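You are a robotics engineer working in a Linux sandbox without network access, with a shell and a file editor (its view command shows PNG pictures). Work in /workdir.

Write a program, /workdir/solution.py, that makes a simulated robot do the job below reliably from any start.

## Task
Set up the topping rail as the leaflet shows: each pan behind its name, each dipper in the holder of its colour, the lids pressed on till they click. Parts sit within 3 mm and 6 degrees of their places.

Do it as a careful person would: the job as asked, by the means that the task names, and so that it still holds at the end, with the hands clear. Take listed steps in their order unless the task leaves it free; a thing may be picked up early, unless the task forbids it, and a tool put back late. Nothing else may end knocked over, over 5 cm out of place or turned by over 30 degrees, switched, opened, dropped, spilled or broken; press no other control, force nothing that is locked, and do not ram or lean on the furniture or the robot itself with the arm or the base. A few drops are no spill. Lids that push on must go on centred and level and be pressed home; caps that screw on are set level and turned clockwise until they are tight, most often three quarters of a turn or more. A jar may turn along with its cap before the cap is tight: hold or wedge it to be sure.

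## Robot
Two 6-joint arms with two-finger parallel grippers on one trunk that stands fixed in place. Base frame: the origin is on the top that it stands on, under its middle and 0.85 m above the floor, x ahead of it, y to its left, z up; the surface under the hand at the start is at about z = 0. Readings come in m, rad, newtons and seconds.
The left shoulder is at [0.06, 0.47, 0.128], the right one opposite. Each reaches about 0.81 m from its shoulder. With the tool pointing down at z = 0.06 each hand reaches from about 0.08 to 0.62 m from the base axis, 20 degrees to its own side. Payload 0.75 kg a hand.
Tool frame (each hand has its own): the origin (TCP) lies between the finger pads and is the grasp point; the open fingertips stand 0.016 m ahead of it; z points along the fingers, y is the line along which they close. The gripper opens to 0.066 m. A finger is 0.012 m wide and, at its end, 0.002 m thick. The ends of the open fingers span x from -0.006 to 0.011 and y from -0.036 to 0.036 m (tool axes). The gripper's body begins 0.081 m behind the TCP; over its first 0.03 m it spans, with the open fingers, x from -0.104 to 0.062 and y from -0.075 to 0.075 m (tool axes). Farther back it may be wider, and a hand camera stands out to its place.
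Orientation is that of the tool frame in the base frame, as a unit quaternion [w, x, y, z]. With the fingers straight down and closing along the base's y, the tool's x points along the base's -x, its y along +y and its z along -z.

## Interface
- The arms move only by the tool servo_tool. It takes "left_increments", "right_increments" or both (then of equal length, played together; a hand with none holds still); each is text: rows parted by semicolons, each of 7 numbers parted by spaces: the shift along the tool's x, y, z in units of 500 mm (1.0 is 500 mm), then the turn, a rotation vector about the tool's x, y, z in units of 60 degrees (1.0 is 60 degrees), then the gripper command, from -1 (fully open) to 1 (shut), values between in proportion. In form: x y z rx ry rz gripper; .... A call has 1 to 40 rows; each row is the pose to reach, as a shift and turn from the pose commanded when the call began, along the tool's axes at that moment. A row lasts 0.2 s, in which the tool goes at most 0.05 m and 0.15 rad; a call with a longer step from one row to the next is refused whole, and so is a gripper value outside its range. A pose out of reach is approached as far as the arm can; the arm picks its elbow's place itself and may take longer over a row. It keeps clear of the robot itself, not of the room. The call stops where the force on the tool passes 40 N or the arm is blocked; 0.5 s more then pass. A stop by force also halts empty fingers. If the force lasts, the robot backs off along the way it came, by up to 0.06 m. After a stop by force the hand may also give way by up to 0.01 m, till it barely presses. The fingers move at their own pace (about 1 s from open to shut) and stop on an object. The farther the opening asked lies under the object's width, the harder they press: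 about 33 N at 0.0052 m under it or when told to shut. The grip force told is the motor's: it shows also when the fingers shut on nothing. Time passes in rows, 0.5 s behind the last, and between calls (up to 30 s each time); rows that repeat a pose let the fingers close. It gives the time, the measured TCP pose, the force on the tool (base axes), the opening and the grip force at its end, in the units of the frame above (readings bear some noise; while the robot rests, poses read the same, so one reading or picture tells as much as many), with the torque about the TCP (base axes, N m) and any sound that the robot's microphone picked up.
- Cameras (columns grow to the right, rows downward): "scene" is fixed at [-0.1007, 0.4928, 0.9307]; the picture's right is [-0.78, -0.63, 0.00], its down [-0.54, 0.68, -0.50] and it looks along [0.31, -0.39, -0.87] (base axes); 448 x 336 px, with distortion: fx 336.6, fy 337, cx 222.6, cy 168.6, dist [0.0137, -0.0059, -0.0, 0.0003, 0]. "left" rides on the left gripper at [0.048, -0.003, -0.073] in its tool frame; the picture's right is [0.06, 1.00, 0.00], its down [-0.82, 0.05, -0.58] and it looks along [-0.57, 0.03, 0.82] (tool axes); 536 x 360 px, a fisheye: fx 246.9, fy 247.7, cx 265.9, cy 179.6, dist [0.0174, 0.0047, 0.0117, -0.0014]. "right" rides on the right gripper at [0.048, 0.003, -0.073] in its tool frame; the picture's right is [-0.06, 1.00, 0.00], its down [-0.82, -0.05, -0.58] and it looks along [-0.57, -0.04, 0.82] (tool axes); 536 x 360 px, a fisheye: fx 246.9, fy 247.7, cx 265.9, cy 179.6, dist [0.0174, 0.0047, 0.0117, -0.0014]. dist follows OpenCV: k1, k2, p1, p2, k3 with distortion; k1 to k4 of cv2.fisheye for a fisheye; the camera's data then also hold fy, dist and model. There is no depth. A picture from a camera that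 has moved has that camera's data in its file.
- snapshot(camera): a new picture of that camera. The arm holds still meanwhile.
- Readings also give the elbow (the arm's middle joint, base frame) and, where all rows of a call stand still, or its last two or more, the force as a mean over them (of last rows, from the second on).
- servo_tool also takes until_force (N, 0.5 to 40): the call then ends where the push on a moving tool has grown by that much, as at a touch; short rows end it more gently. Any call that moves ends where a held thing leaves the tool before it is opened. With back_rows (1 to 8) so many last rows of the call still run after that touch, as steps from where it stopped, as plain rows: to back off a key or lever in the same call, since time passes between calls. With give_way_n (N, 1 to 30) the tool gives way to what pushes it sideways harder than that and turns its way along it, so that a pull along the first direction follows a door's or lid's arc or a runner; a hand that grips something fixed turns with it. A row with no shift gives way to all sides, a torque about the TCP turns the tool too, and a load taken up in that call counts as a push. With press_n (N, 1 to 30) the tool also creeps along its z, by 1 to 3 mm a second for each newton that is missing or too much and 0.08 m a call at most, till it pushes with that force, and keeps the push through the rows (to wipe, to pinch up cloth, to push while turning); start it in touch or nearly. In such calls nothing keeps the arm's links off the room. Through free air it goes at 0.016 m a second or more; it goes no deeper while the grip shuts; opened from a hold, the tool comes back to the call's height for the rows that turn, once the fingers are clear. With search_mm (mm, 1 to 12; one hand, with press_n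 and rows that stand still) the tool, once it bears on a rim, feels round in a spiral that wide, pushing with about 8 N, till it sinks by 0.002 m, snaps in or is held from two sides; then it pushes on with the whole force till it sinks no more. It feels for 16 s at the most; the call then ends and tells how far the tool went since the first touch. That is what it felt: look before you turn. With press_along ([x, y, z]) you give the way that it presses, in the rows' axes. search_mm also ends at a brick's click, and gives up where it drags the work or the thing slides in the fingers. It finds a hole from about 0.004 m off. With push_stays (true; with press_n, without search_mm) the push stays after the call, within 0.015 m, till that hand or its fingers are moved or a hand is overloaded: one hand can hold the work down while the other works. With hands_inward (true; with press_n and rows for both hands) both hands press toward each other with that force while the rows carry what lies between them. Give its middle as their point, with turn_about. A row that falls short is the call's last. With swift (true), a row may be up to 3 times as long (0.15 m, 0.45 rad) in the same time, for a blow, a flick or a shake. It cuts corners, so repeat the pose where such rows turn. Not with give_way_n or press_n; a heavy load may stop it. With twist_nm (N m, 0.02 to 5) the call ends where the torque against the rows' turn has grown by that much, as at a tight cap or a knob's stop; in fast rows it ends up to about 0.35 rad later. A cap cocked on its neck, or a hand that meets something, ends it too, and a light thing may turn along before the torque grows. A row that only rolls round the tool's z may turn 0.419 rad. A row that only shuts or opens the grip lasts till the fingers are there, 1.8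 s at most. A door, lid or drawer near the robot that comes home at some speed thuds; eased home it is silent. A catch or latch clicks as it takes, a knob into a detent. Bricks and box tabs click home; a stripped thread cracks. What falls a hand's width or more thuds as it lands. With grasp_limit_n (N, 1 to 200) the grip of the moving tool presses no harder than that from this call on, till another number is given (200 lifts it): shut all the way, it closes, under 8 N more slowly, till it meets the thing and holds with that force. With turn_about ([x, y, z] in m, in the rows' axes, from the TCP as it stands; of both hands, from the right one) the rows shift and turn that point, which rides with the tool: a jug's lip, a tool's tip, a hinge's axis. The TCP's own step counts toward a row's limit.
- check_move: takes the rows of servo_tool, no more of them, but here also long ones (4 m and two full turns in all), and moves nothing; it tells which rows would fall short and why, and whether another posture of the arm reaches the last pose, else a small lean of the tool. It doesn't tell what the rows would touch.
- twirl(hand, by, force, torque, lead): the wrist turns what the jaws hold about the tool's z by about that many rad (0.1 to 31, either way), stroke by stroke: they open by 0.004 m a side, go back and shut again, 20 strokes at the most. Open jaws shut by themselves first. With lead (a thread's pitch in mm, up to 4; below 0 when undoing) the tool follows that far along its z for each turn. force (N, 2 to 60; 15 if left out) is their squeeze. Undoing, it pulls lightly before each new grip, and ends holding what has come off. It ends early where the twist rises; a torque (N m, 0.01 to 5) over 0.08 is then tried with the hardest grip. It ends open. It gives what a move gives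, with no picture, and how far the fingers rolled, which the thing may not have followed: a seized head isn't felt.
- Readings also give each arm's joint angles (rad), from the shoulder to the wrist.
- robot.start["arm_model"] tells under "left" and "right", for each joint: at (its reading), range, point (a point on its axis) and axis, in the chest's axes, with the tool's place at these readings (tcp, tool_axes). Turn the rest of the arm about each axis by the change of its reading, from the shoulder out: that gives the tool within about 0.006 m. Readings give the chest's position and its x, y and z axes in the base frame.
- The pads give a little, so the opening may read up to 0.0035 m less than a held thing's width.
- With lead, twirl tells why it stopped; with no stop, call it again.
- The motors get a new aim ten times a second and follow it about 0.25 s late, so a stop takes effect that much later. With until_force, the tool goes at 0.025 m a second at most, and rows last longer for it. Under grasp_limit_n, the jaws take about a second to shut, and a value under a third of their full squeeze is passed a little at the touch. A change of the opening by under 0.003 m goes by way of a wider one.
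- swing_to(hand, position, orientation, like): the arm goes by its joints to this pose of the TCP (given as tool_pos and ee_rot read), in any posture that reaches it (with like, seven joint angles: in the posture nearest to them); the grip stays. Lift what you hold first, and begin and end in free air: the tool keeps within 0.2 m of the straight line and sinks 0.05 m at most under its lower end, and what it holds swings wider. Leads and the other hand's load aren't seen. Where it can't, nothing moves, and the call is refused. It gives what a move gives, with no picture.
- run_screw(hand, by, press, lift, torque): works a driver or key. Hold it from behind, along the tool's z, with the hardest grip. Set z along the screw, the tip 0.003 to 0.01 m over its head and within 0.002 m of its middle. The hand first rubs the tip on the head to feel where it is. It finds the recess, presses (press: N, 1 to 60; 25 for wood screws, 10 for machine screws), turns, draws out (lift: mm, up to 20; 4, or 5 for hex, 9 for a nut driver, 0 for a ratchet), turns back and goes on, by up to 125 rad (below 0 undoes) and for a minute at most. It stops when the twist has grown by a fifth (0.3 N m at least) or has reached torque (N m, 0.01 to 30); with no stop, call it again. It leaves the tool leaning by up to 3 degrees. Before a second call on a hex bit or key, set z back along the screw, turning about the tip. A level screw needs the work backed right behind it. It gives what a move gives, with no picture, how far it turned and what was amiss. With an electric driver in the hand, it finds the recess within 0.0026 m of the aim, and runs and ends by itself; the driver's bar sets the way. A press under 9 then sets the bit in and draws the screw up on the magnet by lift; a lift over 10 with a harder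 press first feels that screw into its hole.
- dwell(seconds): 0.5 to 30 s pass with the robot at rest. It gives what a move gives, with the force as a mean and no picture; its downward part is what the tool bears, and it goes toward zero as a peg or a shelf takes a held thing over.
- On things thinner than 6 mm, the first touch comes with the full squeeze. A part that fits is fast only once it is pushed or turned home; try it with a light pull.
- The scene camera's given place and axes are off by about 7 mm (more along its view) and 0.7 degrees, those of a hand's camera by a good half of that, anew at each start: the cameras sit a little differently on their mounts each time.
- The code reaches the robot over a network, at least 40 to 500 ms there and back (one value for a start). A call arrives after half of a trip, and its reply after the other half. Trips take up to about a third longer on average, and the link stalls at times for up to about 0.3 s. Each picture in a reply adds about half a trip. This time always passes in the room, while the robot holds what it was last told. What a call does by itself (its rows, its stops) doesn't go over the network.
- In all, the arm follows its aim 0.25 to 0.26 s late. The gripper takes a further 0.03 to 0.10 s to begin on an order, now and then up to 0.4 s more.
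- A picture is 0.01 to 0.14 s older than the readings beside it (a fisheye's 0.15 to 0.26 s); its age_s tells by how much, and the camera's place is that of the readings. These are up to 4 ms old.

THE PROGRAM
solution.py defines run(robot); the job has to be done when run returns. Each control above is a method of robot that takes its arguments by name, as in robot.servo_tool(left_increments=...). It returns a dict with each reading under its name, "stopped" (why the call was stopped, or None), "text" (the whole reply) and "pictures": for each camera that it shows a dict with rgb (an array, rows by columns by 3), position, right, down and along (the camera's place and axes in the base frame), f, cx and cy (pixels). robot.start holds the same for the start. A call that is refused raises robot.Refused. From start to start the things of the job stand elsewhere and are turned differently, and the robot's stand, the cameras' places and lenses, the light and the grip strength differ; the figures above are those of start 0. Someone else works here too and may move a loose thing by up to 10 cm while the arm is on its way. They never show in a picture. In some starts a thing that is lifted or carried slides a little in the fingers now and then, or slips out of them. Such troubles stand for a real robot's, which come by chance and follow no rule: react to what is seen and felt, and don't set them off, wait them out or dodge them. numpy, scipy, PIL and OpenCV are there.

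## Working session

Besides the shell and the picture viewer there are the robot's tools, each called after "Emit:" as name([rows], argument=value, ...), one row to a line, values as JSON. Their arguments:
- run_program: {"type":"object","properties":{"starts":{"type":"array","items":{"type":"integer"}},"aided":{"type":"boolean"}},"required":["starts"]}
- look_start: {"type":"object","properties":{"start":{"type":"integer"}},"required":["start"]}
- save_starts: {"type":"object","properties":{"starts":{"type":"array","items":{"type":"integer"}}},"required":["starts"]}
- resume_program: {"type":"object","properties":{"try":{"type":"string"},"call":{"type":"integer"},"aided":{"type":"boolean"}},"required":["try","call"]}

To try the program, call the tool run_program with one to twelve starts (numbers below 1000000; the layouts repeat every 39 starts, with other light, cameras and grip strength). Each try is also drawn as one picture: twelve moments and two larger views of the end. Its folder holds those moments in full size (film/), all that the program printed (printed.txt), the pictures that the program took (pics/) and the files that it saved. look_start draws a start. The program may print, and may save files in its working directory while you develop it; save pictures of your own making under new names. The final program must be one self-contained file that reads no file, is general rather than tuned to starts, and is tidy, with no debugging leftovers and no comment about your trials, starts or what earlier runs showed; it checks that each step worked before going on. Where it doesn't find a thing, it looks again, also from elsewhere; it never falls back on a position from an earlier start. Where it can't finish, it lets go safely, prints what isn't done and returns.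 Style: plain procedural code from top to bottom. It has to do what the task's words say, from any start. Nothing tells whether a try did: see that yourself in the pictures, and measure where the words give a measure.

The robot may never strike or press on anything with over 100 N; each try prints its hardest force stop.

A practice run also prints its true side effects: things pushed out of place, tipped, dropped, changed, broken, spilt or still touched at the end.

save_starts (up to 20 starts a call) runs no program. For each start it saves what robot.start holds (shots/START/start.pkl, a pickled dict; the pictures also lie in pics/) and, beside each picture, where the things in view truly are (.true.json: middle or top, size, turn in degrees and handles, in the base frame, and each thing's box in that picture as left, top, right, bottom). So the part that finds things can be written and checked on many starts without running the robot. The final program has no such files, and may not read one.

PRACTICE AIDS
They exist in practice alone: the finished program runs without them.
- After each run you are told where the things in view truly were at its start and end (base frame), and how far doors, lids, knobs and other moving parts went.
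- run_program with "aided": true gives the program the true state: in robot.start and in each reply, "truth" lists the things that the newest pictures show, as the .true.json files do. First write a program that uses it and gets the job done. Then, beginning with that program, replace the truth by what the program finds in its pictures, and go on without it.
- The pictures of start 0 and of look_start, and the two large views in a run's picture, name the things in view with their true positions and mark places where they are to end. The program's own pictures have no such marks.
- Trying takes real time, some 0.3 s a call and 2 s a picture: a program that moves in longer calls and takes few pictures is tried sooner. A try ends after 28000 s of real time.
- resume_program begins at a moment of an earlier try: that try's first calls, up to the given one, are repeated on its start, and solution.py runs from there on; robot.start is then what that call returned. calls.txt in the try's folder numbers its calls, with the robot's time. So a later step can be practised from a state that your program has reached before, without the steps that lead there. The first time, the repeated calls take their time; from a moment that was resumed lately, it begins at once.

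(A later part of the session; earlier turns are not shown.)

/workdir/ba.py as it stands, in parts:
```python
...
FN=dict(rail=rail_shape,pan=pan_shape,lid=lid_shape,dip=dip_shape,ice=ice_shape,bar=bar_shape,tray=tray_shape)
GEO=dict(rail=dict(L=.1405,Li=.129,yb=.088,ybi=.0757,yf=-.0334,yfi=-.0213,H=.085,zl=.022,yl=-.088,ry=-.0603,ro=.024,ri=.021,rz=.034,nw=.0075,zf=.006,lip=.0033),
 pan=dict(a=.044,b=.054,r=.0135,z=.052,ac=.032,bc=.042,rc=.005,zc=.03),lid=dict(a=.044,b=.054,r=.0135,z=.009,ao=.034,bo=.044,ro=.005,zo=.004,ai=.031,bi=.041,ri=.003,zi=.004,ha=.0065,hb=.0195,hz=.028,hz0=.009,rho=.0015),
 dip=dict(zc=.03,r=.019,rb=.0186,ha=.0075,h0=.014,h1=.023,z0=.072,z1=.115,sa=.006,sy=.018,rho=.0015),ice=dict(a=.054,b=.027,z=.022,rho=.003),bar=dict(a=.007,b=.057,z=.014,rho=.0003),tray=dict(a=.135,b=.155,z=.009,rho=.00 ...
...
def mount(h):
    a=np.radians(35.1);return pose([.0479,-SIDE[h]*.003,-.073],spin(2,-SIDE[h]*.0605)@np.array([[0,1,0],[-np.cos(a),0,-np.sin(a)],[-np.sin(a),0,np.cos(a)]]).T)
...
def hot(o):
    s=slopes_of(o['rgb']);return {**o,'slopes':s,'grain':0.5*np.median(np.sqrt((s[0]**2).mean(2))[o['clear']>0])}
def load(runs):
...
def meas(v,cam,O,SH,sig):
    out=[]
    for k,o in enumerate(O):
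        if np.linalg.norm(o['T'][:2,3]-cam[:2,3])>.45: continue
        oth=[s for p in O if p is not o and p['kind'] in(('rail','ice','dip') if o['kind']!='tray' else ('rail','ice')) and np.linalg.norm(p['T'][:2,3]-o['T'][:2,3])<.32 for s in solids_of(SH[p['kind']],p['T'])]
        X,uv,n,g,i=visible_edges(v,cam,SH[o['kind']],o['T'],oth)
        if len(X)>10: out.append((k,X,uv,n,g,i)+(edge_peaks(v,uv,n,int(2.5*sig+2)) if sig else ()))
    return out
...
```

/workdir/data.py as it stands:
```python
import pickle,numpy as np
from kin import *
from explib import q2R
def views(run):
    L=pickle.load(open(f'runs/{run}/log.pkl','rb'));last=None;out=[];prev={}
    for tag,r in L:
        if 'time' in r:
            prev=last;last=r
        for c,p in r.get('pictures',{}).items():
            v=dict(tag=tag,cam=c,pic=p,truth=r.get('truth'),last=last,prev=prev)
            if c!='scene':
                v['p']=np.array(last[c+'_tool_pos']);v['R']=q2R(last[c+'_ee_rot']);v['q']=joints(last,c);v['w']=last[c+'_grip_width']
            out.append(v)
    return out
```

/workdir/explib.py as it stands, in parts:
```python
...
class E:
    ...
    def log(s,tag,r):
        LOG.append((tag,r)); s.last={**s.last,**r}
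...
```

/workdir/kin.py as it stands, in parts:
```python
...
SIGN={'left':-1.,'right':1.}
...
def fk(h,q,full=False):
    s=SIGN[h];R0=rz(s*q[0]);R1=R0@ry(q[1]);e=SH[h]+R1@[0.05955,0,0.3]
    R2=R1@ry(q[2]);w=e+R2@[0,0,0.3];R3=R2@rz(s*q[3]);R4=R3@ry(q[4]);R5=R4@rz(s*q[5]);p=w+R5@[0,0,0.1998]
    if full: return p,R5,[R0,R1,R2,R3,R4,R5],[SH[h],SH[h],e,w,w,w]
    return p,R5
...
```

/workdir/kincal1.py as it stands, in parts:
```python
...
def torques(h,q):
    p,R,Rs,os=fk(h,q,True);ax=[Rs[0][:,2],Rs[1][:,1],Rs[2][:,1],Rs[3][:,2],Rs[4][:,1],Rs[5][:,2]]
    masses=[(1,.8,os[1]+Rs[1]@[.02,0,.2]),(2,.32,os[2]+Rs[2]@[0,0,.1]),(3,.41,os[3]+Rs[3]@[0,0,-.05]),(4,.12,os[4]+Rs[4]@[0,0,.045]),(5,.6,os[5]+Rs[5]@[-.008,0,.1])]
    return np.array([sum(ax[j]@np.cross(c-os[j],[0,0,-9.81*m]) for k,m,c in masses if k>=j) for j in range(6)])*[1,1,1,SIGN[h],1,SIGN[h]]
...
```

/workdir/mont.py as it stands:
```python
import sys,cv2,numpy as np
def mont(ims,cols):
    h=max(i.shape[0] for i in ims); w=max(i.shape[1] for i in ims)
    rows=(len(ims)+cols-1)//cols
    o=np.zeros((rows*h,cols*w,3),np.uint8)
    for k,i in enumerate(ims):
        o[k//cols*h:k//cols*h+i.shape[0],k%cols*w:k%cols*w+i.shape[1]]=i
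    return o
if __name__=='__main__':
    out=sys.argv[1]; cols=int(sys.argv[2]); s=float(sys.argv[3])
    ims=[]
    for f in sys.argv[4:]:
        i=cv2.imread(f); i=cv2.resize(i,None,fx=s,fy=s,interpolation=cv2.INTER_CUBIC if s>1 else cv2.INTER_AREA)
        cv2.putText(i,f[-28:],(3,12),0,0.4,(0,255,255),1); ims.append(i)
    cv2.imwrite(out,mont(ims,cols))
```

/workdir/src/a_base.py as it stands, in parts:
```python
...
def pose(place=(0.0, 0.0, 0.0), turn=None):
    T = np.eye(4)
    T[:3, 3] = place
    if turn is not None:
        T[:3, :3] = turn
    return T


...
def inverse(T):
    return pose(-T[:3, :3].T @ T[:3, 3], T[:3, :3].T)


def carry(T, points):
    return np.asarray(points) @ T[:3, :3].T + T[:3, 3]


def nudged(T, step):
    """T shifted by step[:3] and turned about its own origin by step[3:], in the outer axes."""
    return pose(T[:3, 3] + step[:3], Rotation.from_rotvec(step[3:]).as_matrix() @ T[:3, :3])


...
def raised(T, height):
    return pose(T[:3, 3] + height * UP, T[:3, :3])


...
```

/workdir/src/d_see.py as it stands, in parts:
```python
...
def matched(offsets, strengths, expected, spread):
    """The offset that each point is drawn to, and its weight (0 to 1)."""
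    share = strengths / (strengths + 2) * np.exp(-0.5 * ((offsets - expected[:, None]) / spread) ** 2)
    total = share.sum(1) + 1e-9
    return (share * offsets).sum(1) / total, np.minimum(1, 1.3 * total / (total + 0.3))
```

View /workdir/v/a.png

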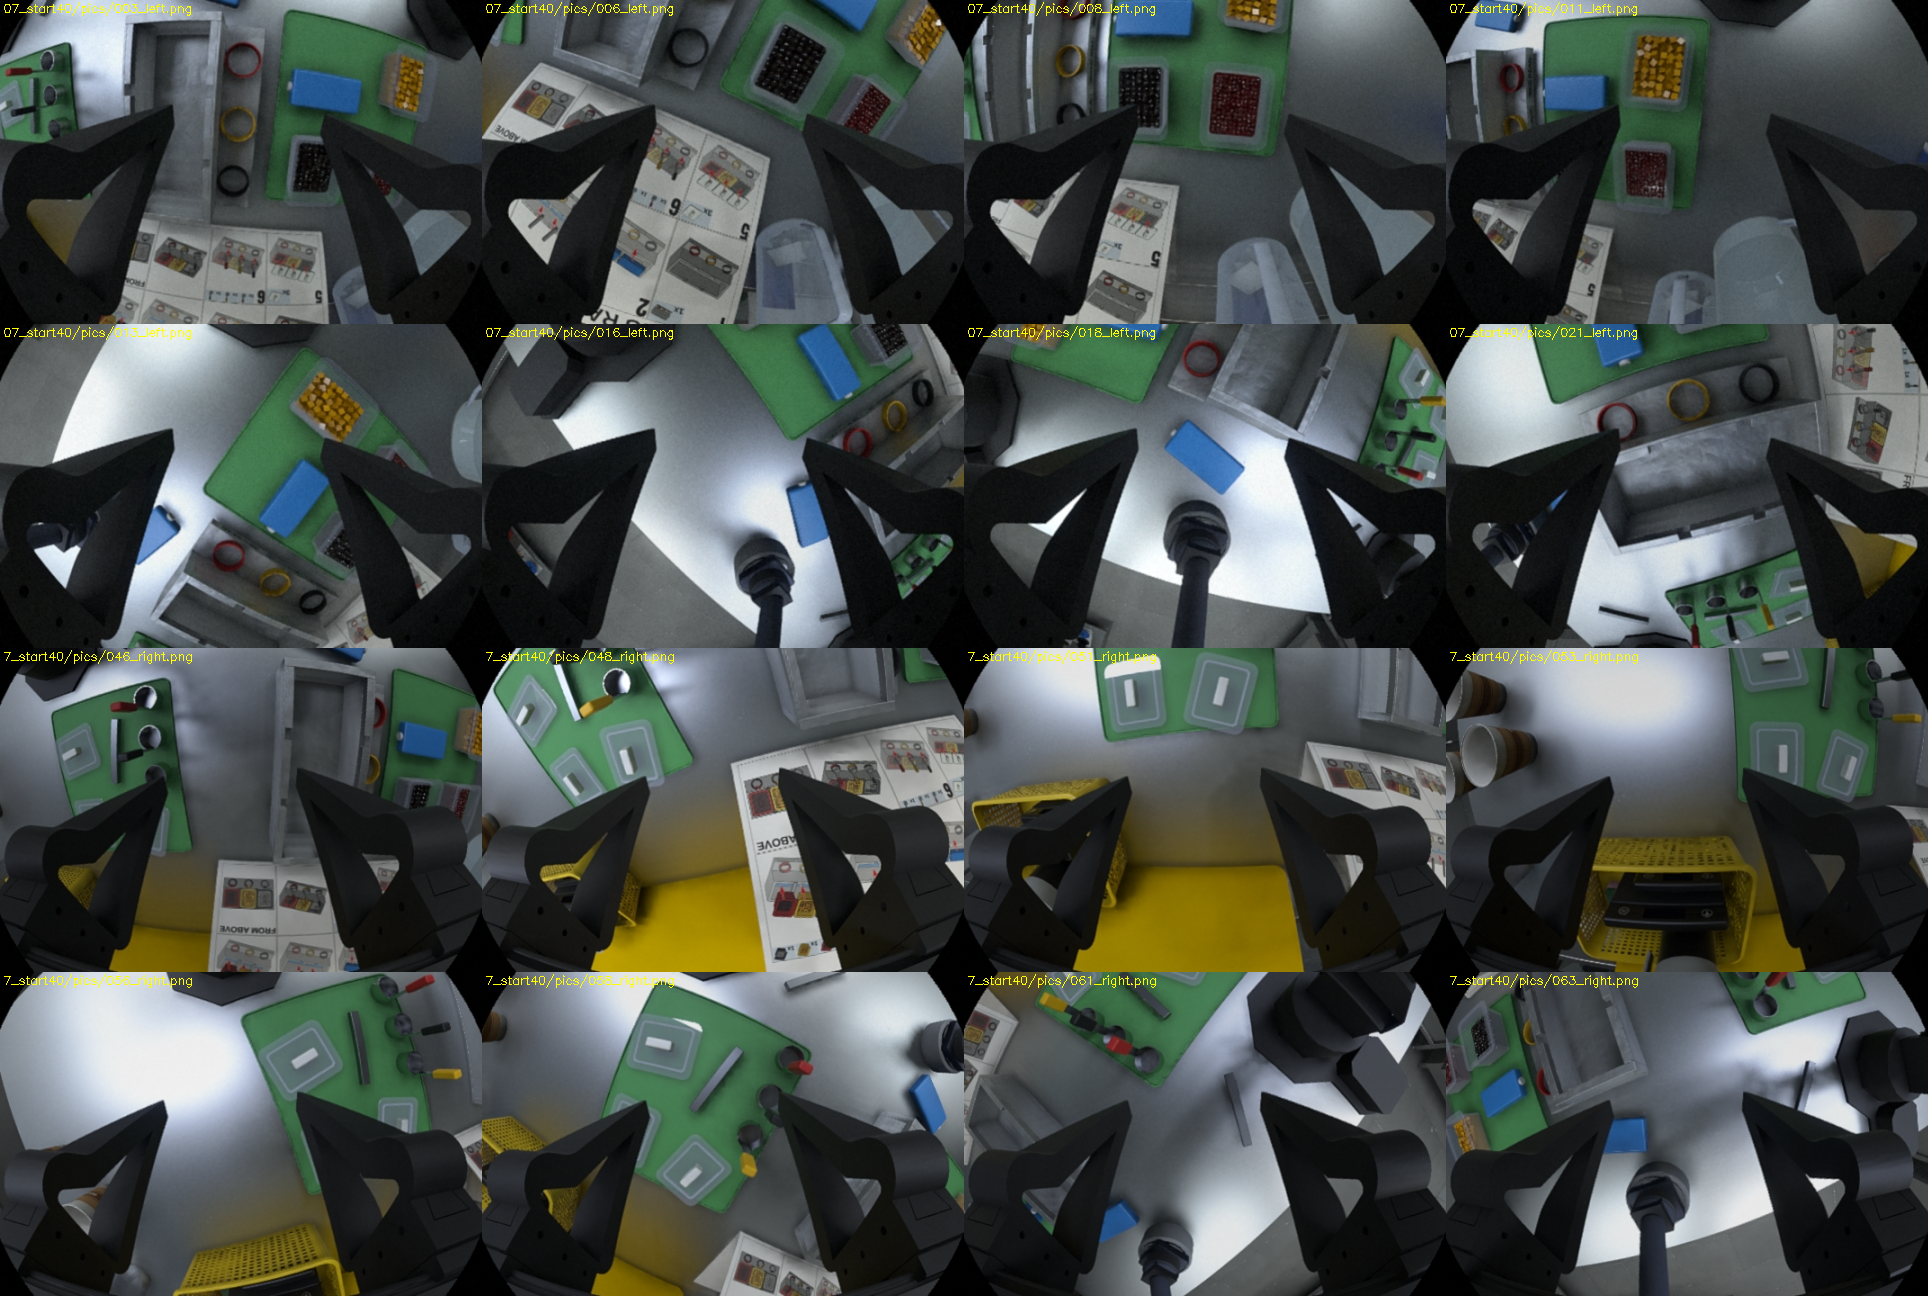

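```bash
cd /workdir && cat > ba1.py <<'EOF'
from ba import *
import time
D=pickle.load(open('ba0.pkl','rb'))
keys=[(k,p) for k in GEO for p in GEO[k] if not (k=='lid' and p=='hz0')];gi={kp:i for i,kp in enumerate(keys)};NG=len(keys);G0={k:dict(v) for k,v in GEO.items()}
def shapes():
    SH={k:FN[k](GEO[k]) for k in FN};DV={}
    for k in FN:
        d=[]
        for p in GEO[k]:
            if (k,p) in gi:
                e=FN[k]({**GEO[k],p:GEO[k][p]+1e-6})['edges'];d.append((e-SH[k]['edges'])[:,[0,1,2,12]]/1e-6)
        DV[k]=(np.array(d),[gi[k,p] for p in GEO[k] if (k,p) in gi])
    return SH,DV
for it,sig in enumerate((2,1.5,1.5,1,1,1,.8,.8)):
    SH,DV=shapes();HG=np.zeros((NG,NG));bG=np.zeros(NG);back=[];t=time.time();rms=[]
    for name,(V,O) in D.items():
        n=NG+4*len(O)+6*len(V);H=np.zeros((n,n));b=np.zeros(n)
        for j,v in enumerate(V):
            hv=hot(v);c0=NG+4*len(O)+6*j;ws=[];A=np.zeros((6,6))
            for k,X,uv,nr,g,i,Dd,S in meas(hv,v['cam'],O,SH,sig):
                o=O[k];T=o['T'];d,w=matched(Dd,S,np.zeros(len(X)),sig);ws.append(w);dv,idx=DV[o['kind']];rows=SH[o['kind']]['edges'][i]
                dirn=(X-carry(T,rows[:,:3]))/np.maximum(rows[:,12:13],1e-9)
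                Jg=np.einsum('pni,ni->np',dv[:,i,:3],g@T[:3,:3])+dv[:,i,3].T*(dirn*g).sum(1)[:,None]
                J=np.c_[Jg,g,np.cross(X-T[:3,3],g)[:,2],-g,-np.cross(X-v['cam'][:3,3],g)];ix=np.r_[idx,NG+4*k+np.arange(4),c0+np.arange(6)]
                w=w*(v['score']>.6);H[np.ix_(ix,ix)]+=J.T@(J*w[:,None]);b[ix]+=J.T@(w*d)*1.3;A+=J[:,-6:].T@(J[:,-6:]*w[:,None]);rms.append(np.sqrt((w*d*d).sum()/(w.sum()+1e-9)))
            v['score2']=np.concatenate(ws).mean();v['A']=A;H[c0:c0+6,c0:c0+6]+=np.diag([1/.005**2]*3+[1/.02**2]*3)
        for k,o in enumerate(O):
            p=np.array([1/.0003**2]*2+[1/.0002**2,1/.005**2])*4;ix=NG+4*k+np.arange(4);H[ix,ix]+=p;b[ix]+=p*gap(o['T0'],o['T'])[[0,1,2,5]]
        Hi=np.linalg.solve(H[NG:,NG:],np.c_[H[NG:,:NG],b[NG:]]);HG+=H[:NG,:NG]-H[:NG,NG:]@Hi[:,:-1];bG+=b[:NG]-H[:NG,NG:]@Hi[:,-1];back.append(Hi)
    HG+=np.eye(NG)/.002**2;x=np.linalg.solve(HG,bG)
    for (k,p),dx in zip(keys,x): GEO[k][p]+=dx
    for k in GEO:
        if 'rho' in GEO[k]: GEO[k]['rho']=max(GEO[k]['rho'],1e-4)
    for (name,(V,O)),Hi in zip(D.items(),back):
        y=Hi[:,-1]-Hi[:,:-1]@x
        for k,o in enumerate(O): s=y[4*k:4*k+4];o['T']=nudged(o['T'],np.r_[s[:3],0,0,s[3]])
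        for j,v in enumerate(V): v['cam']=nudged(v['cam'],y[4*len(O)+6*j:][:6])
    print(it,'%.0fs'%(time.time()-t),np.median(rms),np.abs(x).max()*1e3)
for k in GEO: print(k,{p:round(v*1e3,1) for p,v in GEO[k].items()})
for k in GEO: print(k,'pose-truth',np.mean([np.r_[(inverse(o['T0'])@o['T'])[:3,3]] for V,O in D.values() for o in O if o['kind']==k],0)*1e3,np.std([gap(o['T'],o['T0'])[[0,1,2,5]] for V,O in D.values() for o in O if o['kind']==k],0)*[1e3,1e3,1e3,57])
pickle.dump((D,GEO),open('ba1.pkl','wb'))
EOF
time python3 ba1.py
```

```text
0 9s 0.6438782726693764 2.1855886904624042
1 9s 0.5009283512064745 1.795448403757352
2 8s 0.48663180398483374 1.956887545783412
3 9s 0.5053327275772231 5.698676795012041
4 12s 0.4718510950273731 1.1045015457053786
5 9s 0.4653319817705902 0.9833344018406671
6 9s 0.45189857411925743 0.7754894123967113
7 8s 0.44167842107327326 0.5701971786640698
rail {'L': np.float64(140.3), 'Li': np.float64(128.7), 'yb': np.float64(88.1), 'ybi': np.float64(75.9), 'yf': np.float64(-33.0), 'yfi': np.float64(-20.9), 'H': np.float64(83.9), 'zl': np.float64(21.2), 'yl': np.float64(-88.3), 'ry': np.float64(-60.1), 'ro': np.float64(24.1), 'ri': np.float64(21.0), 'rz': np.float64(33.0), 'nw': np.float64(7.5), 'zf': np.float64(6.1), 'lip': np.float64(3.4)}
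pan {'a': np.float64(44.5), 'b': np.float64(54.5), 'r': np.float64(14.5), 'z': np.float64(51.2), 'ac': np.float64(31.4), 'bc': np.float64(41.4), 'rc': np.float64(6.6), 'zc': np.float64(28.9)}
lid {'a': np.float64(44.1), 'b': np.float64(54.1), 'r': np.float64(14.0), 'z': np.float64(7.0), 'ao': np.float64(33.9), 'bo': np.float64(43.9), 'ro': np.float64(8.5), 'zo': np.float64(4.8), 'ai': np.float64(29.6), 'bi': np.float64(39.6), 'ri': np.float64(-6.4), 'zi': np.float64(4.8), 'ha': np.float64(6.4), 'hb': np.float64(19.2), 'hz': np.float64(26.1), 'hz0': 9.0, 'rho': np.float64(0.2)}
dip {'zc': np.float64(28.5), 'r': np.float64(18.0), 'rb': np.float64(18.8), 'ha': np.float64(7.6), 'h0': np.float64(12.4), 'h1': np.float64(22.2), 'z0': np.float64(70.2), 'z1': np.float64(114.6), 'sa': np.float64(6.5), 'sy': np.float64(17.4), 'rho': np.float64(2.2)}
ice {'a': np.float64(54.4), 'b': np.float64(26.5), 'z': np.float64(21.8), 'rho': np.float64(4.1)}
bar {'a': np.float64(6.6), 'b': np.float64(56.5), 'z': np.float64(13.1), 'rho': 0.1}
tray {'a': np.float64(134.6), 'b': np.float64(154.6), 'z': np.float64(7.1), 'rho': 0.1}
rail pose-truth [0.01 0.   0.07] [0.16 0.27 0.12 0.3 ]
pan pose-truth [-0.01  0.04  0.  ] [0.25 0.23 0.1  0.14]
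lid pose-truth [ 0.   -0.07  0.05] [0.19 0.21 0.15 0.15]
dip pose-truth [-0.23  0.2  -0.01] [0.18 0.24 0.06 0.07]
ice pose-truth [ 0.38 -0.13 -0.02] [0.33 0.38 0.14 0.15]
bar pose-truth [ 0.07  0.   -0.06] [0.17 0.21 0.21 0.21]
tray pose-truth [-0.01  0.2  -0.02] [0.25 0.25 0.17 0.24]
real	1m17.167s
user	1m23.466s
sys	0m2.531s
```

```bash
cd /workdir && cat > kincal2.py <<'EOF'
from ba import *
from kin import fk,SIGN,SH as SHO,rx,ry,rz
from kincal1 import torques
D,GEO=pickle.load(open('ba1.pkl','rb'))
G=[]
for name,(V,O) in D.items():
    for h in HANDS:
        W=[v for v in V if v['hand']==h and v['score2']>.68 and v['score']>.66]
        for v in W:
            v['tau']=torques(h,v['q']);v['c']=raised(v['cam'],.001)
            v['W']=np.linalg.cholesky(np.linalg.inv(np.linalg.inv(v['A']+np.eye(6))*1.5+np.diag([.0003**2]*3+[.001**2]*3))).T
        G.append((name,h,W))
def feats(v,P):
    h=v['hand'];s=SIGN[h];q=v['q']
    q=q+P['off']+(P['comp']+P['comp_s'])*v['tau']+(P['back']+P['back_s'])*v['dir']+(P['bg']+P['bg_s'])*np.tanh(v['tau']/.02)+(P['gain']+P['gain_s'])*(q-[.9,.2,1.3,0,1.6,.9])+P['s1']*np.sin(q)+P['c1']*np.cos(q)+P['s2']*np.sin(2*q)+P['c2']*np.cos(2*q)
    p,R,Rs,os=fk(h,q,True);L=P['len']+P['len_s'];p=p+Rs[1]@[L[0],L[4],L[1]]+Rs[2]@[L[5],0,L[2]]+Rs[0]@[L[3],0,0]
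    T=pose(p,R)@pose(P['mt'],Rotation.from_rotvec(P['mr']).as_matrix())@mount(h)
    B=Rotation.from_rotvec(P['br']).as_matrix()@Rotation.from_rotvec(Rs[0][:,1]*P['tip_s'][0]*v['tau'][1]).as_matrix()
    return pose(SHO[h]+P['bt']+P['bt_s']*[1,s,1],B)@pose(-SHO[h])@T
PR=dict(off=[.02,.01,.01,.05,.05,.05],mr=[.007]*3,mt=[.003]*3,bt=[.003]*3,br=[.005]*3,comp=[1e-6,.01,.01,.05,.05,.05],back=[.01]*6,bg=[1e-6]+[.01]*5,gain=[.02]*6,s1=[.01]*6,c1=[.01]*6,s2=[.01]*6,c2=[.01]*6,len=[.003]*6,
 comp_s=[1e-6,.02,.02,.1,.1,.1],back_s=[.01]*6,bg_s=[1e-6]+[.02]*5,gain_s=[.03]*6,len_s=[.005]*6,bt_s=[.005]*3,tip_s=[.01])
Z=lambda:{k:np.zeros(len(v)) for k,v in PR.items()}
def fit(own,shared,verbose=False):
    ns=sum(len(PR[k]) for k in shared);xs=np.zeros(ns);keys=shared+own;pr=np.concatenate([PR[k] for k in keys]);cut=np.cumsum([len(PR[k]) for k in keys])[:-1]
    def un(x): P=Z();P.update(zip(keys,np.split(x*pr,cut)));return P
    X=[np.zeros(len(pr)-ns) for g in G]
    for it in range(3):
        HS=np.eye(ns);bS=-xs.copy();bk=[];cost=0;E=[];ld=0
        for (name,h,W),xo in zip(G,X):
            x=np.r_[xs,xo];f=lambda x:np.array([gap(feats(v,P),v['c']) for P in [un(x)] for v in W]);e=f(x)
            if it<2: W[0]['J']=np.stack([(f(x+1e-3*u)-e)/1e-3 for u in np.eye(len(x))],-1)
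            J=W[0]['J'];Wm=np.array([v['W'] for v in W]);r=np.einsum('vij,vj->vi',Wm,e);w=1/np.sqrt(1+(r*r).sum(1)/30) if it else np.ones(len(W))
            cost+=(30*np.log1p((r*r).sum(1)/30)).sum()+xo@xo;J=(np.einsum('vij,vjk->vik',Wm,J)*w[:,None,None]).reshape(-1,len(x));r=(r*w[:,None]).ravel();H=J.T@J;b=-J.T@r;H[ns:,ns:]+=np.eye(len(xo));b[ns:]-=xo;ld+=np.linalg.slogdet(H[ns:,ns:])[1]
            Hi=np.linalg.solve(H[ns:,ns:],np.c_[H[ns:,:ns],b[ns:]]);HS+=H[:ns,:ns]-H[:ns,ns:]@Hi[:,:-1];bS+=b[:ns]-H[:ns,ns:]@Hi[:,-1];bk.append(Hi)
            E+=[np.r_[a[:3]+np.cross(a[3:],v['c'][:3,2]*.087),a[3:]] for a,v in zip(e,W)]
        d=np.linalg.solve(HS,bS) if ns else xs;xs=xs+d;X=[xo+Hi[:,-1]-Hi[:,:-1]@d for xo,Hi in zip(X,bk)]
    E=np.array(E);P=un(np.r_[xs,X[0]]);sc=lambda k:1e3 if k[:3] in('mt','bt','len','bt_') else 57.3
    print(own[3:],shared,'cost %.0f ev %.0f'%(cost,cost+ld),'n',len(E)*6,'mad',np.median(np.abs(E),0)*1.48*np.r_[[1e3]*3,[57.3]*3]);print('    ',' '.join(k+str(P[k]*sc(k)) for k in shared))
    if verbose:
        PP=[un(np.r_[xs,x]) for x in X]
        for k in own: print('    ',k,'mean',np.mean([p[k] for p in PP],0)*sc(k),'std',np.std([p[k] for p in PP],0)*sc(k))
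    return xs,X,un
if __name__=='__main__':
    print([len(g[2]) for g in G]);b=['off','mr','mt']
    fit(b,[]);fit(b+['bt','br'],[],1)
    for s in ('comp_s','back_s','bg_s','gain_s','len_s','bt_s','tip_s'): fit(b+['bt','br'],[s])
EOF
time python3 kincal2.py
```

```text
[11, 14, 9, 14, 11, 14, 13, 14, 12, 14, 11, 14, 11, 14, 13, 14, 35, 34, 22, 22, 22, 22]
[] [] cost 7693 ev 9329 n 2160 mad [0.93 1.18 0.85 0.15 0.17 0.09]
     
['bt', 'br'] [] cost 1934 ev 4109 n 2160 mad [0.37 0.41 0.37 0.08 0.11 0.06]
     
     off mean [ 0.19 -0.09 -0.12 -0.69 -0.39 -0.63] std [0.67 0.32 0.21 2.36 1.36 1.54]
     mr mean [-0.02 -0.09  0.01] std [0.24 0.19 0.03]
     mt mean [ 0.25  0.51 -1.91] std [3.43 2.46 4.43]
     bt mean [-1.71 -0.83  0.26] std [5.05 1.96 0.86]
     br mean [ 0.04  0.14 -0.02] std [0.18 0.36 0.04]
['bt', 'br'] ['comp_s'] cost 1916 ev 4092 n 2160 mad [0.38 0.39 0.36 0.08 0.11 0.06]
     comp_s[ 0.   -0.01 -0.05 -0.08 -0.06  0.98]
['bt', 'br'] ['back_s'] cost 1932 ev 4108 n 2160 mad [0.37 0.41 0.36 0.08 0.11 0.06]
     back_s[-0. -0. -0. -0. -0. -0.]
['bt', 'br'] ['bg_s'] cost 1926 ev 4101 n 2160 mad [0.36 0.4  0.36 0.08 0.11 0.06]
     bg_s[ 0.   -0.1  -0.11 -0.01 -0.01  0.02]
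['bt', 'br'] ['gain_s'] cost 1913 ev 4090 n 2160 mad [0.37 0.4  0.37 0.08 0.11 0.06]
     gain_s[-0.03 -0.02  0.03  0.04  0.05  0.  ]
['bt', 'br'] ['len_s'] cost 1901 ev 4078 n 2160 mad [0.35 0.39 0.36 0.08 0.11 0.05]
     len_s[ 0.33 -0.03  0.65 -0.97  0.38 -0.04]
['bt', 'br'] ['bt_s'] cost 1926 ev 4102 n 2160 mad [0.37 0.41 0.37 0.08 0.11 0.06]
     bt_s[-1.71  0.21  0.29]
['bt', 'br'] ['tip_s'] cost 1926 ev 4102 n 2160 mad [0.37 0.41 0.36 0.08 0.11 0.06]
     tip_s[-0.01]
real	0m26.089s
user	0m25.913s
sys	0m0.332s
```

```bash
cd /workdir && cat > t.py <<'EOF'
from kincal2 import *
xs,X,un=fit(['off','mr','mt','bt','br'],[])
for (name,h,W),x in zip(G,X):
    P=un(x);print(name,h[0],'bt',P['bt']*1e3,'br',P['br']*57.3,'off',P['off']*57.3,'mt',P['mt']*1e3,'mr',P['mr']*57.3)
import pickle
for s in (40,41,42,46,58):
    r=pickle.load(open(f'runs/007_start{s}/log.pkl','rb'))[0][1];print(s,r['chest position'],r['chest axes'],r['arm_model']['left']['joints'][0] if 'joints' in r['arm_model']['left'] else list(r['arm_model']['left']))
EOF
python3 t.py
```

```text
['bt', 'br'] [] cost 1934 ev 4109 n 2160 mad [0.37 0.41 0.37 0.08 0.11 0.06]
     
40 l bt [-4.98  1.3   0.28] br [0.02 0.24 0.03] off [-0.43 -0.18 -0.25  1.3  -1.52 -1.39] mt [-6.06 -3.73  0.95] mr [-0.29  0.16  0.03]
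40 r bt [ 1.75  1.73 -0.06] br [-0.29  0.46  0.04] off [ 0.67 -0.4  -0.2  -2.31  0.95 -1.27] mt [ 6.32  5.27 -9.22] mr [-0.03  0.   -0.03]
41 l bt [ 1.07 -0.89 -1.21] br [ 0.18 -0.4  -0.01] off [ 0.15  0.27  0.08 -0.62 -0.16 -1.77] mt [-0.5   3.97  7.98] mr [-0.33  0.16  0.03]
41 r bt [-1.17  0.67  0.77] br [-0.33  0.36  0.01] off [ 0.1  -0.18 -0.26 -0.3   0.24  2.92] mt [ 3.64 -2.33 -5.79] mr [ 0.45 -0.17  0.06]
42 l bt [-5.59 -2.37  1.12] br [ 0.41 -0.2  -0.04] off [ 0.6   0.21 -0.3  -2.56 -1.22 -0.42] mt [ 3.92  2.36 -5.46] mr [ 0.29 -0.08  0.01]
42 r bt [ 7.31 -3.6   0.6 ] br [ 0.02  0.15 -0.05] off [-0.78  0.06 -0.13  2.61  2.4  -1.07] mt [-0.28 -0.94 -1.23] mr [-0.02 -0.06 -0.02]
46 l bt [-8.69 -1.99  0.36] br [ 0.04  0.06 -0.02] off [ 0.32  0.02 -0.3  -1.35 -1.57 -3.47] mt [ 1.02 -0.95 -2.93] mr [-0.01  0.09  0.07]
46 r bt [-3.8   0.47 -0.53] br [-0.03  0.28 -0.01] off [-0.24 -0.15 -0.42  0.87 -0.8  -0.53] mt [ 0.9  -0.28  1.02] mr [ 0.13 -0.5  -0.01]
58 l bt [ 8.63 -1.28  2.14] br [ 0.3  -0.49 -0.07] off [ 1.05  0.44  0.28 -3.26  2.07 -1.16] mt [ 1.73 -1.5  -5.72] mr [0.1  0.1  0.02]
58 r bt [ 0.43 -0.27 -1.09] br [-0.16  0.04  0.01] off [ 0.18 -0.08  0.11 -0.36 -0.23  2.42] mt [-4.34  1.54  7.06] mr [-0.33 -0.23  0.05]
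60 l bt [-11.46  -5.47  -1.64] br [ 0.2  -0.36 -0.1 ] off [ 1.66  0.24 -0.17 -6.03 -3.62 -1.27] mt [-5.76  1.4   0.31] mr [-0.1  -0.49  0.02]
60 r bt [-0.85  0.62  0.04] br [-0.14  0.34  0.02] off [ 0.27 -0.17 -0.21 -0.96  0.33 -0.99] mt [ 2.16  3.69 -6.63] mr [-0.09 -0.04 -0.02]
67 l bt [3.81 0.14 0.  ] br [-0.02  1.02 -0.03] off [ 0.43 -0.93 -0.26 -1.5   1.35 -0.9 ] mt [-2.14  4.79  2.38] mr [ 0.22 -0.21  0.02]
67 r bt [-2.94 -0.14 -0.01] br [-0.04  0.02  0.02] off [ 0.26 -0.16  0.04 -0.76 -0.93  1.07] mt [ 3.34  2.9  -7.04] mr [-0.19 -0.2   0.02]
74 l bt [-4.52  3.09  0.03] br [ 0.12 -0.01  0.02] off [-0.31 -0.   -0.09  1.35 -1.32 -1.32] mt [ 0.78 -0.65 -3.52] mr [ 0.06 -0.05  0.03]
74 r bt [0.14 0.17 1.12] br [-0.16  0.25  0.02] off [ 0.32 -0.34  0.41 -0.82 -0.56 -0.01] mt [-1.91  0.83 -2.22] mr [ 0.37 -0.11 -0.  ]
0 l bt [-4.41 -2.29  1.25] br [ 0.26 -0.03 -0.05] off [ 0.76  0.08 -0.06 -2.96 -1.45  1.48] mt [ 2.04 -2.51 -0.71] mr [ 0.05 -0.36 -0.03]
0 r bt [-4.05 -1.84  0.44] br [ 0.09  0.9  -0.04] off [-0.58 -0.81  0.    2.1  -1.07  0.04] mt [ 4.58 -1.59 -4.74] mr [-0.21  0.22  0.  ]
7 l bt [-8.86 -0.29  0.89] br [ 0.16  0.26 -0.02] off [ 0.31 -0.11 -0.35 -1.37 -1.55 -3.7 ] mt [ 0.15  0.48 -3.79] mr [-0.28 -0.1   0.07]
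7 r bt [-4.19 -0.3  -0.41] br [ 0.02  0.25 -0.02] off [-0.3  -0.08 -0.45  0.92 -0.88 -0.79] mt [-6.26 -2.48  4.86] mr [ 0.07 -0.17 -0.02]
13 l bt [ 6.   -1.37  0.91] br [ 0.1  -0.14 -0.08] off [ 1.22  0.35 -0.06 -4.06  1.33 -0.44] mt [ 2.91 -0.05 -3.4 ] mr [-0.48  0.1   0.01]
13 r bt [-1.13 -4.37  0.76] br [ 0.13 -0.02 -0.09] off [-1.4  -0.07  0.06  4.87 -0.46 -1.34] mt [-0.65  0.95 -4.14] mr [ 0.19  0.08 -0.03]
40 [0.0, 0.0001, 0.1279] [[1.0, -0.0002, 0.0], [0.0002, 1.0, 0.0], [0.0, 0.0, 1.0]] ['at', 'range', 'point', 'axis', 'slides', 'tcp', 'tool_axes']
41 [-0.0001, -0.0, 0.128] [[1.0, -0.0002, 0.0], [0.0002, 1.0, 0.0], [0.0, 0.0, 1.0]] ['at', 'range', 'point', 'axis', 'slides', 'tcp', 'tool_axes']
42 [-0.0, 0.0, 0.128] [[1.0, -0.0002, 0.0], [0.0002, 1.0, 0.0], [0.0, 0.0, 1.0]] ['at', 'range', 'point', 'axis', 'slides', 'tcp', 'tool_axes']
46 [0.0, -0.0002, 0.1281] [[1.0, -0.0002, 0.0], [0.0002, 1.0, 0.0], [0.0, 0.0, 1.0]] ['at', 'range', 'point', 'axis', 'slides', 'tcp', 'tool_axes']
58 [-0.0, 0.0001, 0.1281] [[1.0, -0.0002, 0.0], [0.0002, 1.0, 0.0], [0.0, 0.0, 1.0]] ['at', 'range', 'point', 'axis', 'slides', 'tcp', 'tool_axes']
```

```bash
cd /workdir
python3 -c "
import data
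for i,v in enumerate(data.views('006_start0')): print(i,v['tag'],v['cam'],v.get('w'),end=' | ')
"; ls runs/006_start0/pics | grep png | tr '\n' ' '; cat exp3.py
```

```text
0 start scene None | 1 start right 0.066 | 2 start left 0.066 | 3 leaf left 0.066 | 4 leaf left 0.066 | 5 leaf left 0.066 | 6 leaf left 0.066 | 7 leaf left 0.066 | 8 leaf left 0.066 | 9 pan left 0.066 | 10 pan left 0.066 | 11 pan left 0.066 | 12 pan left 0.066 | 13 pan left 0.066 | 14 pan left 0.066 | 15 pan2 left 0.066 | 16 pan2 left 0.066 | 17 pan2 left 0.066 | 18 ice left 0.066 | 19 ice left 0.066 | 20 ice left 0.066 | 21 ice left 0.066 | 22 lid right 0.066 | 23 lid right 0.066 | 24 lid right 0.066 | 25 lid right 0.066 | 26 lid right 0.066 | 27 dip right 0.066 | 28 dip right 0.066 | 29 dip right 0.066 | 30 dip right 0.066 | 31 dip right 0.066 | 32 bar right 0.066 | 33 bar right 0.066 | 34 bar right 0.066 | 35 bar right 0.066 | 36 grip0 left 0.066 | 37 grip0 left 0.066 | 38 grip90 left 0.066 | 39 grip90 left 0.066 | 40 fing right 0.066 | 41 fing right 0.053 | 42 fing right 0.033 | 43 fing right 0.013 | 44 fing right 0.0 | 000_left.png 000_right.png 000_scene.png 005_left.png 006_left.png 009_left.png 010_left.png 014_left.png 015_left.png 020_left.png 025_left.png 031_left.png 036_left.png 041_left.png 047_left.png 052_left.png 057_left.png 063_left.png 068_left.png 073_left.png 077_left.png 082_left.png 088_right.png 093_right.png 098_right.png 104_right.png 109_right.png 112_right.png 115_right.png 117_right.png 120_right.png 122_right.png 127_right.png 132_right.png 136_right.png 141_right.png 147_left.png 149_left.png 154_left.png 156_left.png 161_right.png 163_right.png 165_right.png 167_right.png 170_right.png def lookat(e,h,target,dist,yaw,pitch,tag,ang=15):
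    for dy in (0,15,-15,30,-30):
        R=down(yaw+dy,pitch);look=R@np.array([-np.sin(np.radians(ang)),0,np.cos(np.radians(ang))])
        p=np.array(target)-look*dist-R@[0.048,0,-0.073];q=ik(h,p,R)
        if q is not None and q[2]>0.45 and abs(q[5])<2.95 and q[4]>0.2: break
    else: print('skip',tag,yaw,pitch); return
    p0,R0=e.cmd[h];z=max(p[2],0.17)
    if p0[2]<z-0.01: goj(e,h,[p0[0],p0[1],z],R0)
    if p[2]<z-0.01: goj(e,h,[p[0],p[1],z],R)
    goj(e,h,p,R,hold=2);e.snap(h,tag)
def run(robot):
    e=E(robot)
    try:
        goj(e,'right',[0.3,-0.3,0.25],down(0))
        for y,z,pt in ((0.10,0.205,63),(0.105,0.215,70),(0.02,0.205,63),(-0.03,0.13,50)):
            R=down(-5,pt);p=np.array([0.559+0.51*z-0.05,y,z])
            if ik('left',p,R) is None: print('no',y);continue
            goj(e,'left',p-[0.05,0,-0.02],R);goj(e,'left',p,R,hold=2);e.snap('left','leaf');e.snap('left','leaf')
        goj(e,'left',[0.4,0.1,0.25],down(0,20))
        for yaw,pt,d in ((0,0,.19),(-90,0,.19),(90,0,.2),(-45,30,.2),(170,10,.2),(0,35,.2)):
            lookat(e,'left',[0.421,0.324,0.03],d,yaw,pt,'pan')
        for yaw,pt,d in ((0,-10,.19),(90,10,.2),(-90,10,.2)):
            lookat(e,'left',[0.244,0.435,0.03],d,yaw,pt,'pan2')
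        for yaw,pt,d in ((-60,0,.2),(-100,10,.2),(-140,0,.2),(-170,0,.2)):
            lookat(e,'left',[0.133,0.103,0.01],d,yaw,pt,'ice')
        goj(e,'left',[0.3,0.25,0.25],down(0))
        for yaw,pt,d in ((0,0,.16),(0,30,.17),(-90,0,.17),(90,-10,.17),(-60,30,.17)):
            lookat(e,'right',[0.292,-0.344,0.015],d,yaw,pt,'lid')
        for yaw,pt,d in ((0,0,.2),(0,35,.21),(90,30,.21),(45,30,.21),(170,10,.2)):
            lookat(e,'right',[0.238,-0.162,0.06],d,yaw,pt,'dip')
        for yaw,pt,d in ((0,0,.16),(90,0,.16),(60,25,.16),(170,0,.16)):
            lookat(e,'right',[0.144,-0.228,0.007],d,yaw,pt,'bar')
        goj(e,'right',[0.25,-0.2,0.25],down(60))
        Rr=down(110,45)
        for roll in (0,90):
            goj(e,'right',[0.17,0.0,0.14],Rr@rz(np.radians(roll)))
            for yaw,pt,c in ((-60,15,[0.17,-0.03,0.17]),(-100,25,[0.17,-0.03,0.17])):
                lookat(e,'left',c,0.24,yaw,pt,'grip%d'%roll)
        goj(e,'left',[0.3,0.25,0.25],down(0))
        goj(e,'right',[0.2,-0.1,0.2],down(150,-10))
        for g in (-1,-.6,0,.6,1):
            goj(e,'right',[0.2,-0.1,0.2],down(150,-10),grip=g,hold=6);e.snap('right','fing')
    finally:
        e.save()
```

```bash
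cd /workdir && P=runs/006_start0/pics; python3 mont.py v/a.png 3 1.15 $P/147_left.png $P/149_left.png $P/154_left.png $P/156_left.png $P/161_right.png $P/165_right.png $P/167_right.png $P/170_right.png $P/025_left.png
```

```text
(no output)
```

View /workdir/v/a.png

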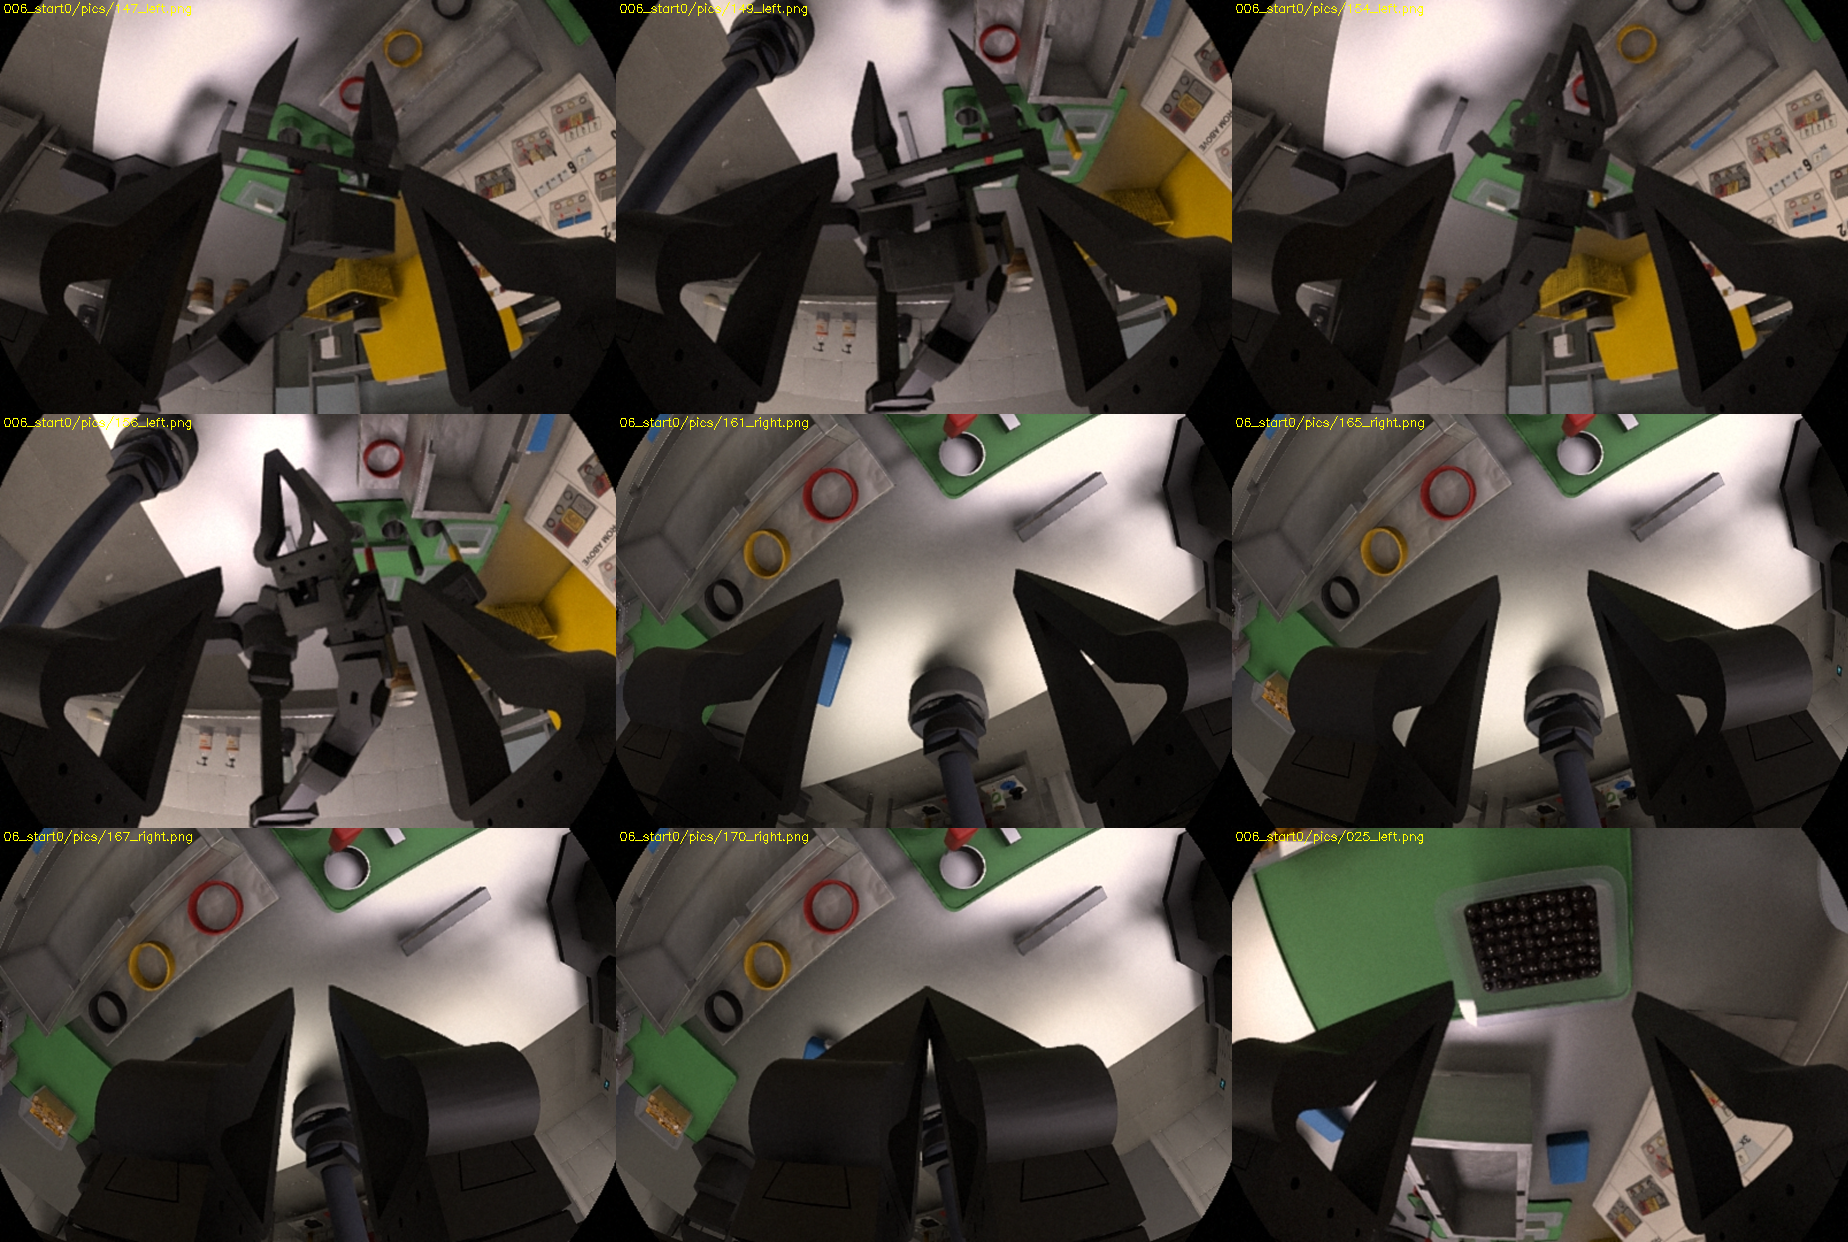

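```bash
cd /workdir && cat exp2.py | head -40; cat > t.py <<'EOF'
import kincal2
from kincal2 import *
PR.update(bt=[.006,.003,.001],br=[.004,.007,1e-5],off=[.015,.006,.005,.05,.04,.04],mt=[.004,.003,.005],mr=[.005,.005,.003])
G0=list(G)
def test(sel):
    for name,h,W in G0:
        if name!=0: continue
        G[:]=[(name,h,sel([v for v in W if v['tag']=='cal']))];xs,X,un=fit(['off','mr','mt','bt','br'],[]);P=un(X[0]);print(P['mt']*1e3,P['bt']*1e3)
        E=[np.r_[a[:3]+np.cross(a[3:],v['c'][:3,2]*.087),a[3:]]*np.r_[[1e3]*3,[57.3]*3] for v in W if v['tag']!='cal' for a in [gap(feats(v,P),v['c'])]]
        print(np.mean(E,0),np.abs(E).max(0))
test(lambda W:W);test(lambda W:W[::3])
EOF
python3 t.py
```

```text
def calib_poses(h,rail,n,rng):
    out=[]
    while len(out)<n:
        yaw=rng.uniform(-180,180);R=down(yaw,rng.uniform(-30,15),rng.uniform(-20,20))
        look=R@np.array([-np.sin(np.radians(20)),0,np.cos(np.radians(20))])
        c=rail+np.r_[rng.uniform(-.05,.05,2),0]-look*rng.uniform(.2,.36)
        p=c-R@[0.048,0,-0.073];q=ik(h,p,R)
        if q is None or p[2]<0.17 or p[0]>0.43 or p[0]<0.18 or q[2]<0.6 or abs(q[5])>2.9 or q[4]<0.5 or q[4]>2.1 or abs(p[1])>0.22: continue
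        out.append((q[5],p,R))
    out.sort(key=lambda o:o[0]); return out
def run(robot):
    e=E(robot); rng=np.random.default_rng(1)
    rail=np.array([t for t in robot.start['truth'] if t['name']=='topping rail'][0]['centre'])
    try:
        for h,o in (('left','right'),('right','left')):
            goj(e,o,[0.33,-0.45*SIGN[o],0.30],down(0))
            for _,p,R in calib_poses(h,rail,22,rng):
                goj(e,h,p,R,hold=2); e.snap(h,'cal')
            goj(e,h,[0.3,-0.15*SIGN[h],0.25],down(0))
    finally:
        e.save()
['bt', 'br'] [] cost 71 ev 172 n 132 mad [0.28 0.3  0.25 0.08 0.07 0.03]
     
[ 2.02 -2.35 -1.09] [-5.56 -2.83  1.21]
[-0.46 -0.04  0.18 -0.06  0.09 -0.02] [1.92 1.59 0.78 0.59 0.43 0.34]
['bt', 'br'] [] cost 57 ev 154 n 126 mad [0.25 0.33 0.28 0.08 0.07 0.03]
     
[ 4.53 -1.63 -4.48] [-3.78 -2.22  0.27]
[-0.19 -0.12 -0.19  0.14 -0.28 -0.01] [3.53 0.87 1.17 0.37 2.13 0.34]
['bt', 'br'] [] cost 28 ev 114 n 48 mad [0.18 0.32 0.35 0.1  0.05 0.03]
     
[ 2.01 -2.34 -1.45] [-4.77 -2.74  0.62]
[-0.37  0.01 -0.11 -0.05  0.08 -0.03] [2.06 1.57 0.73 0.57 0.41 0.35]
['bt', 'br'] [] cost 21 ev 98 n 42 mad [0.1  0.2  0.21 0.04 0.05 0.03]
     
[ 4.63 -1.68 -4.97] [-3.46 -2.8  -0.04]
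[ 0.06 -0.17 -0.02  0.17 -0.26  0.01] [3.23 0.74 0.91 0.47 2.2  0.37]
```

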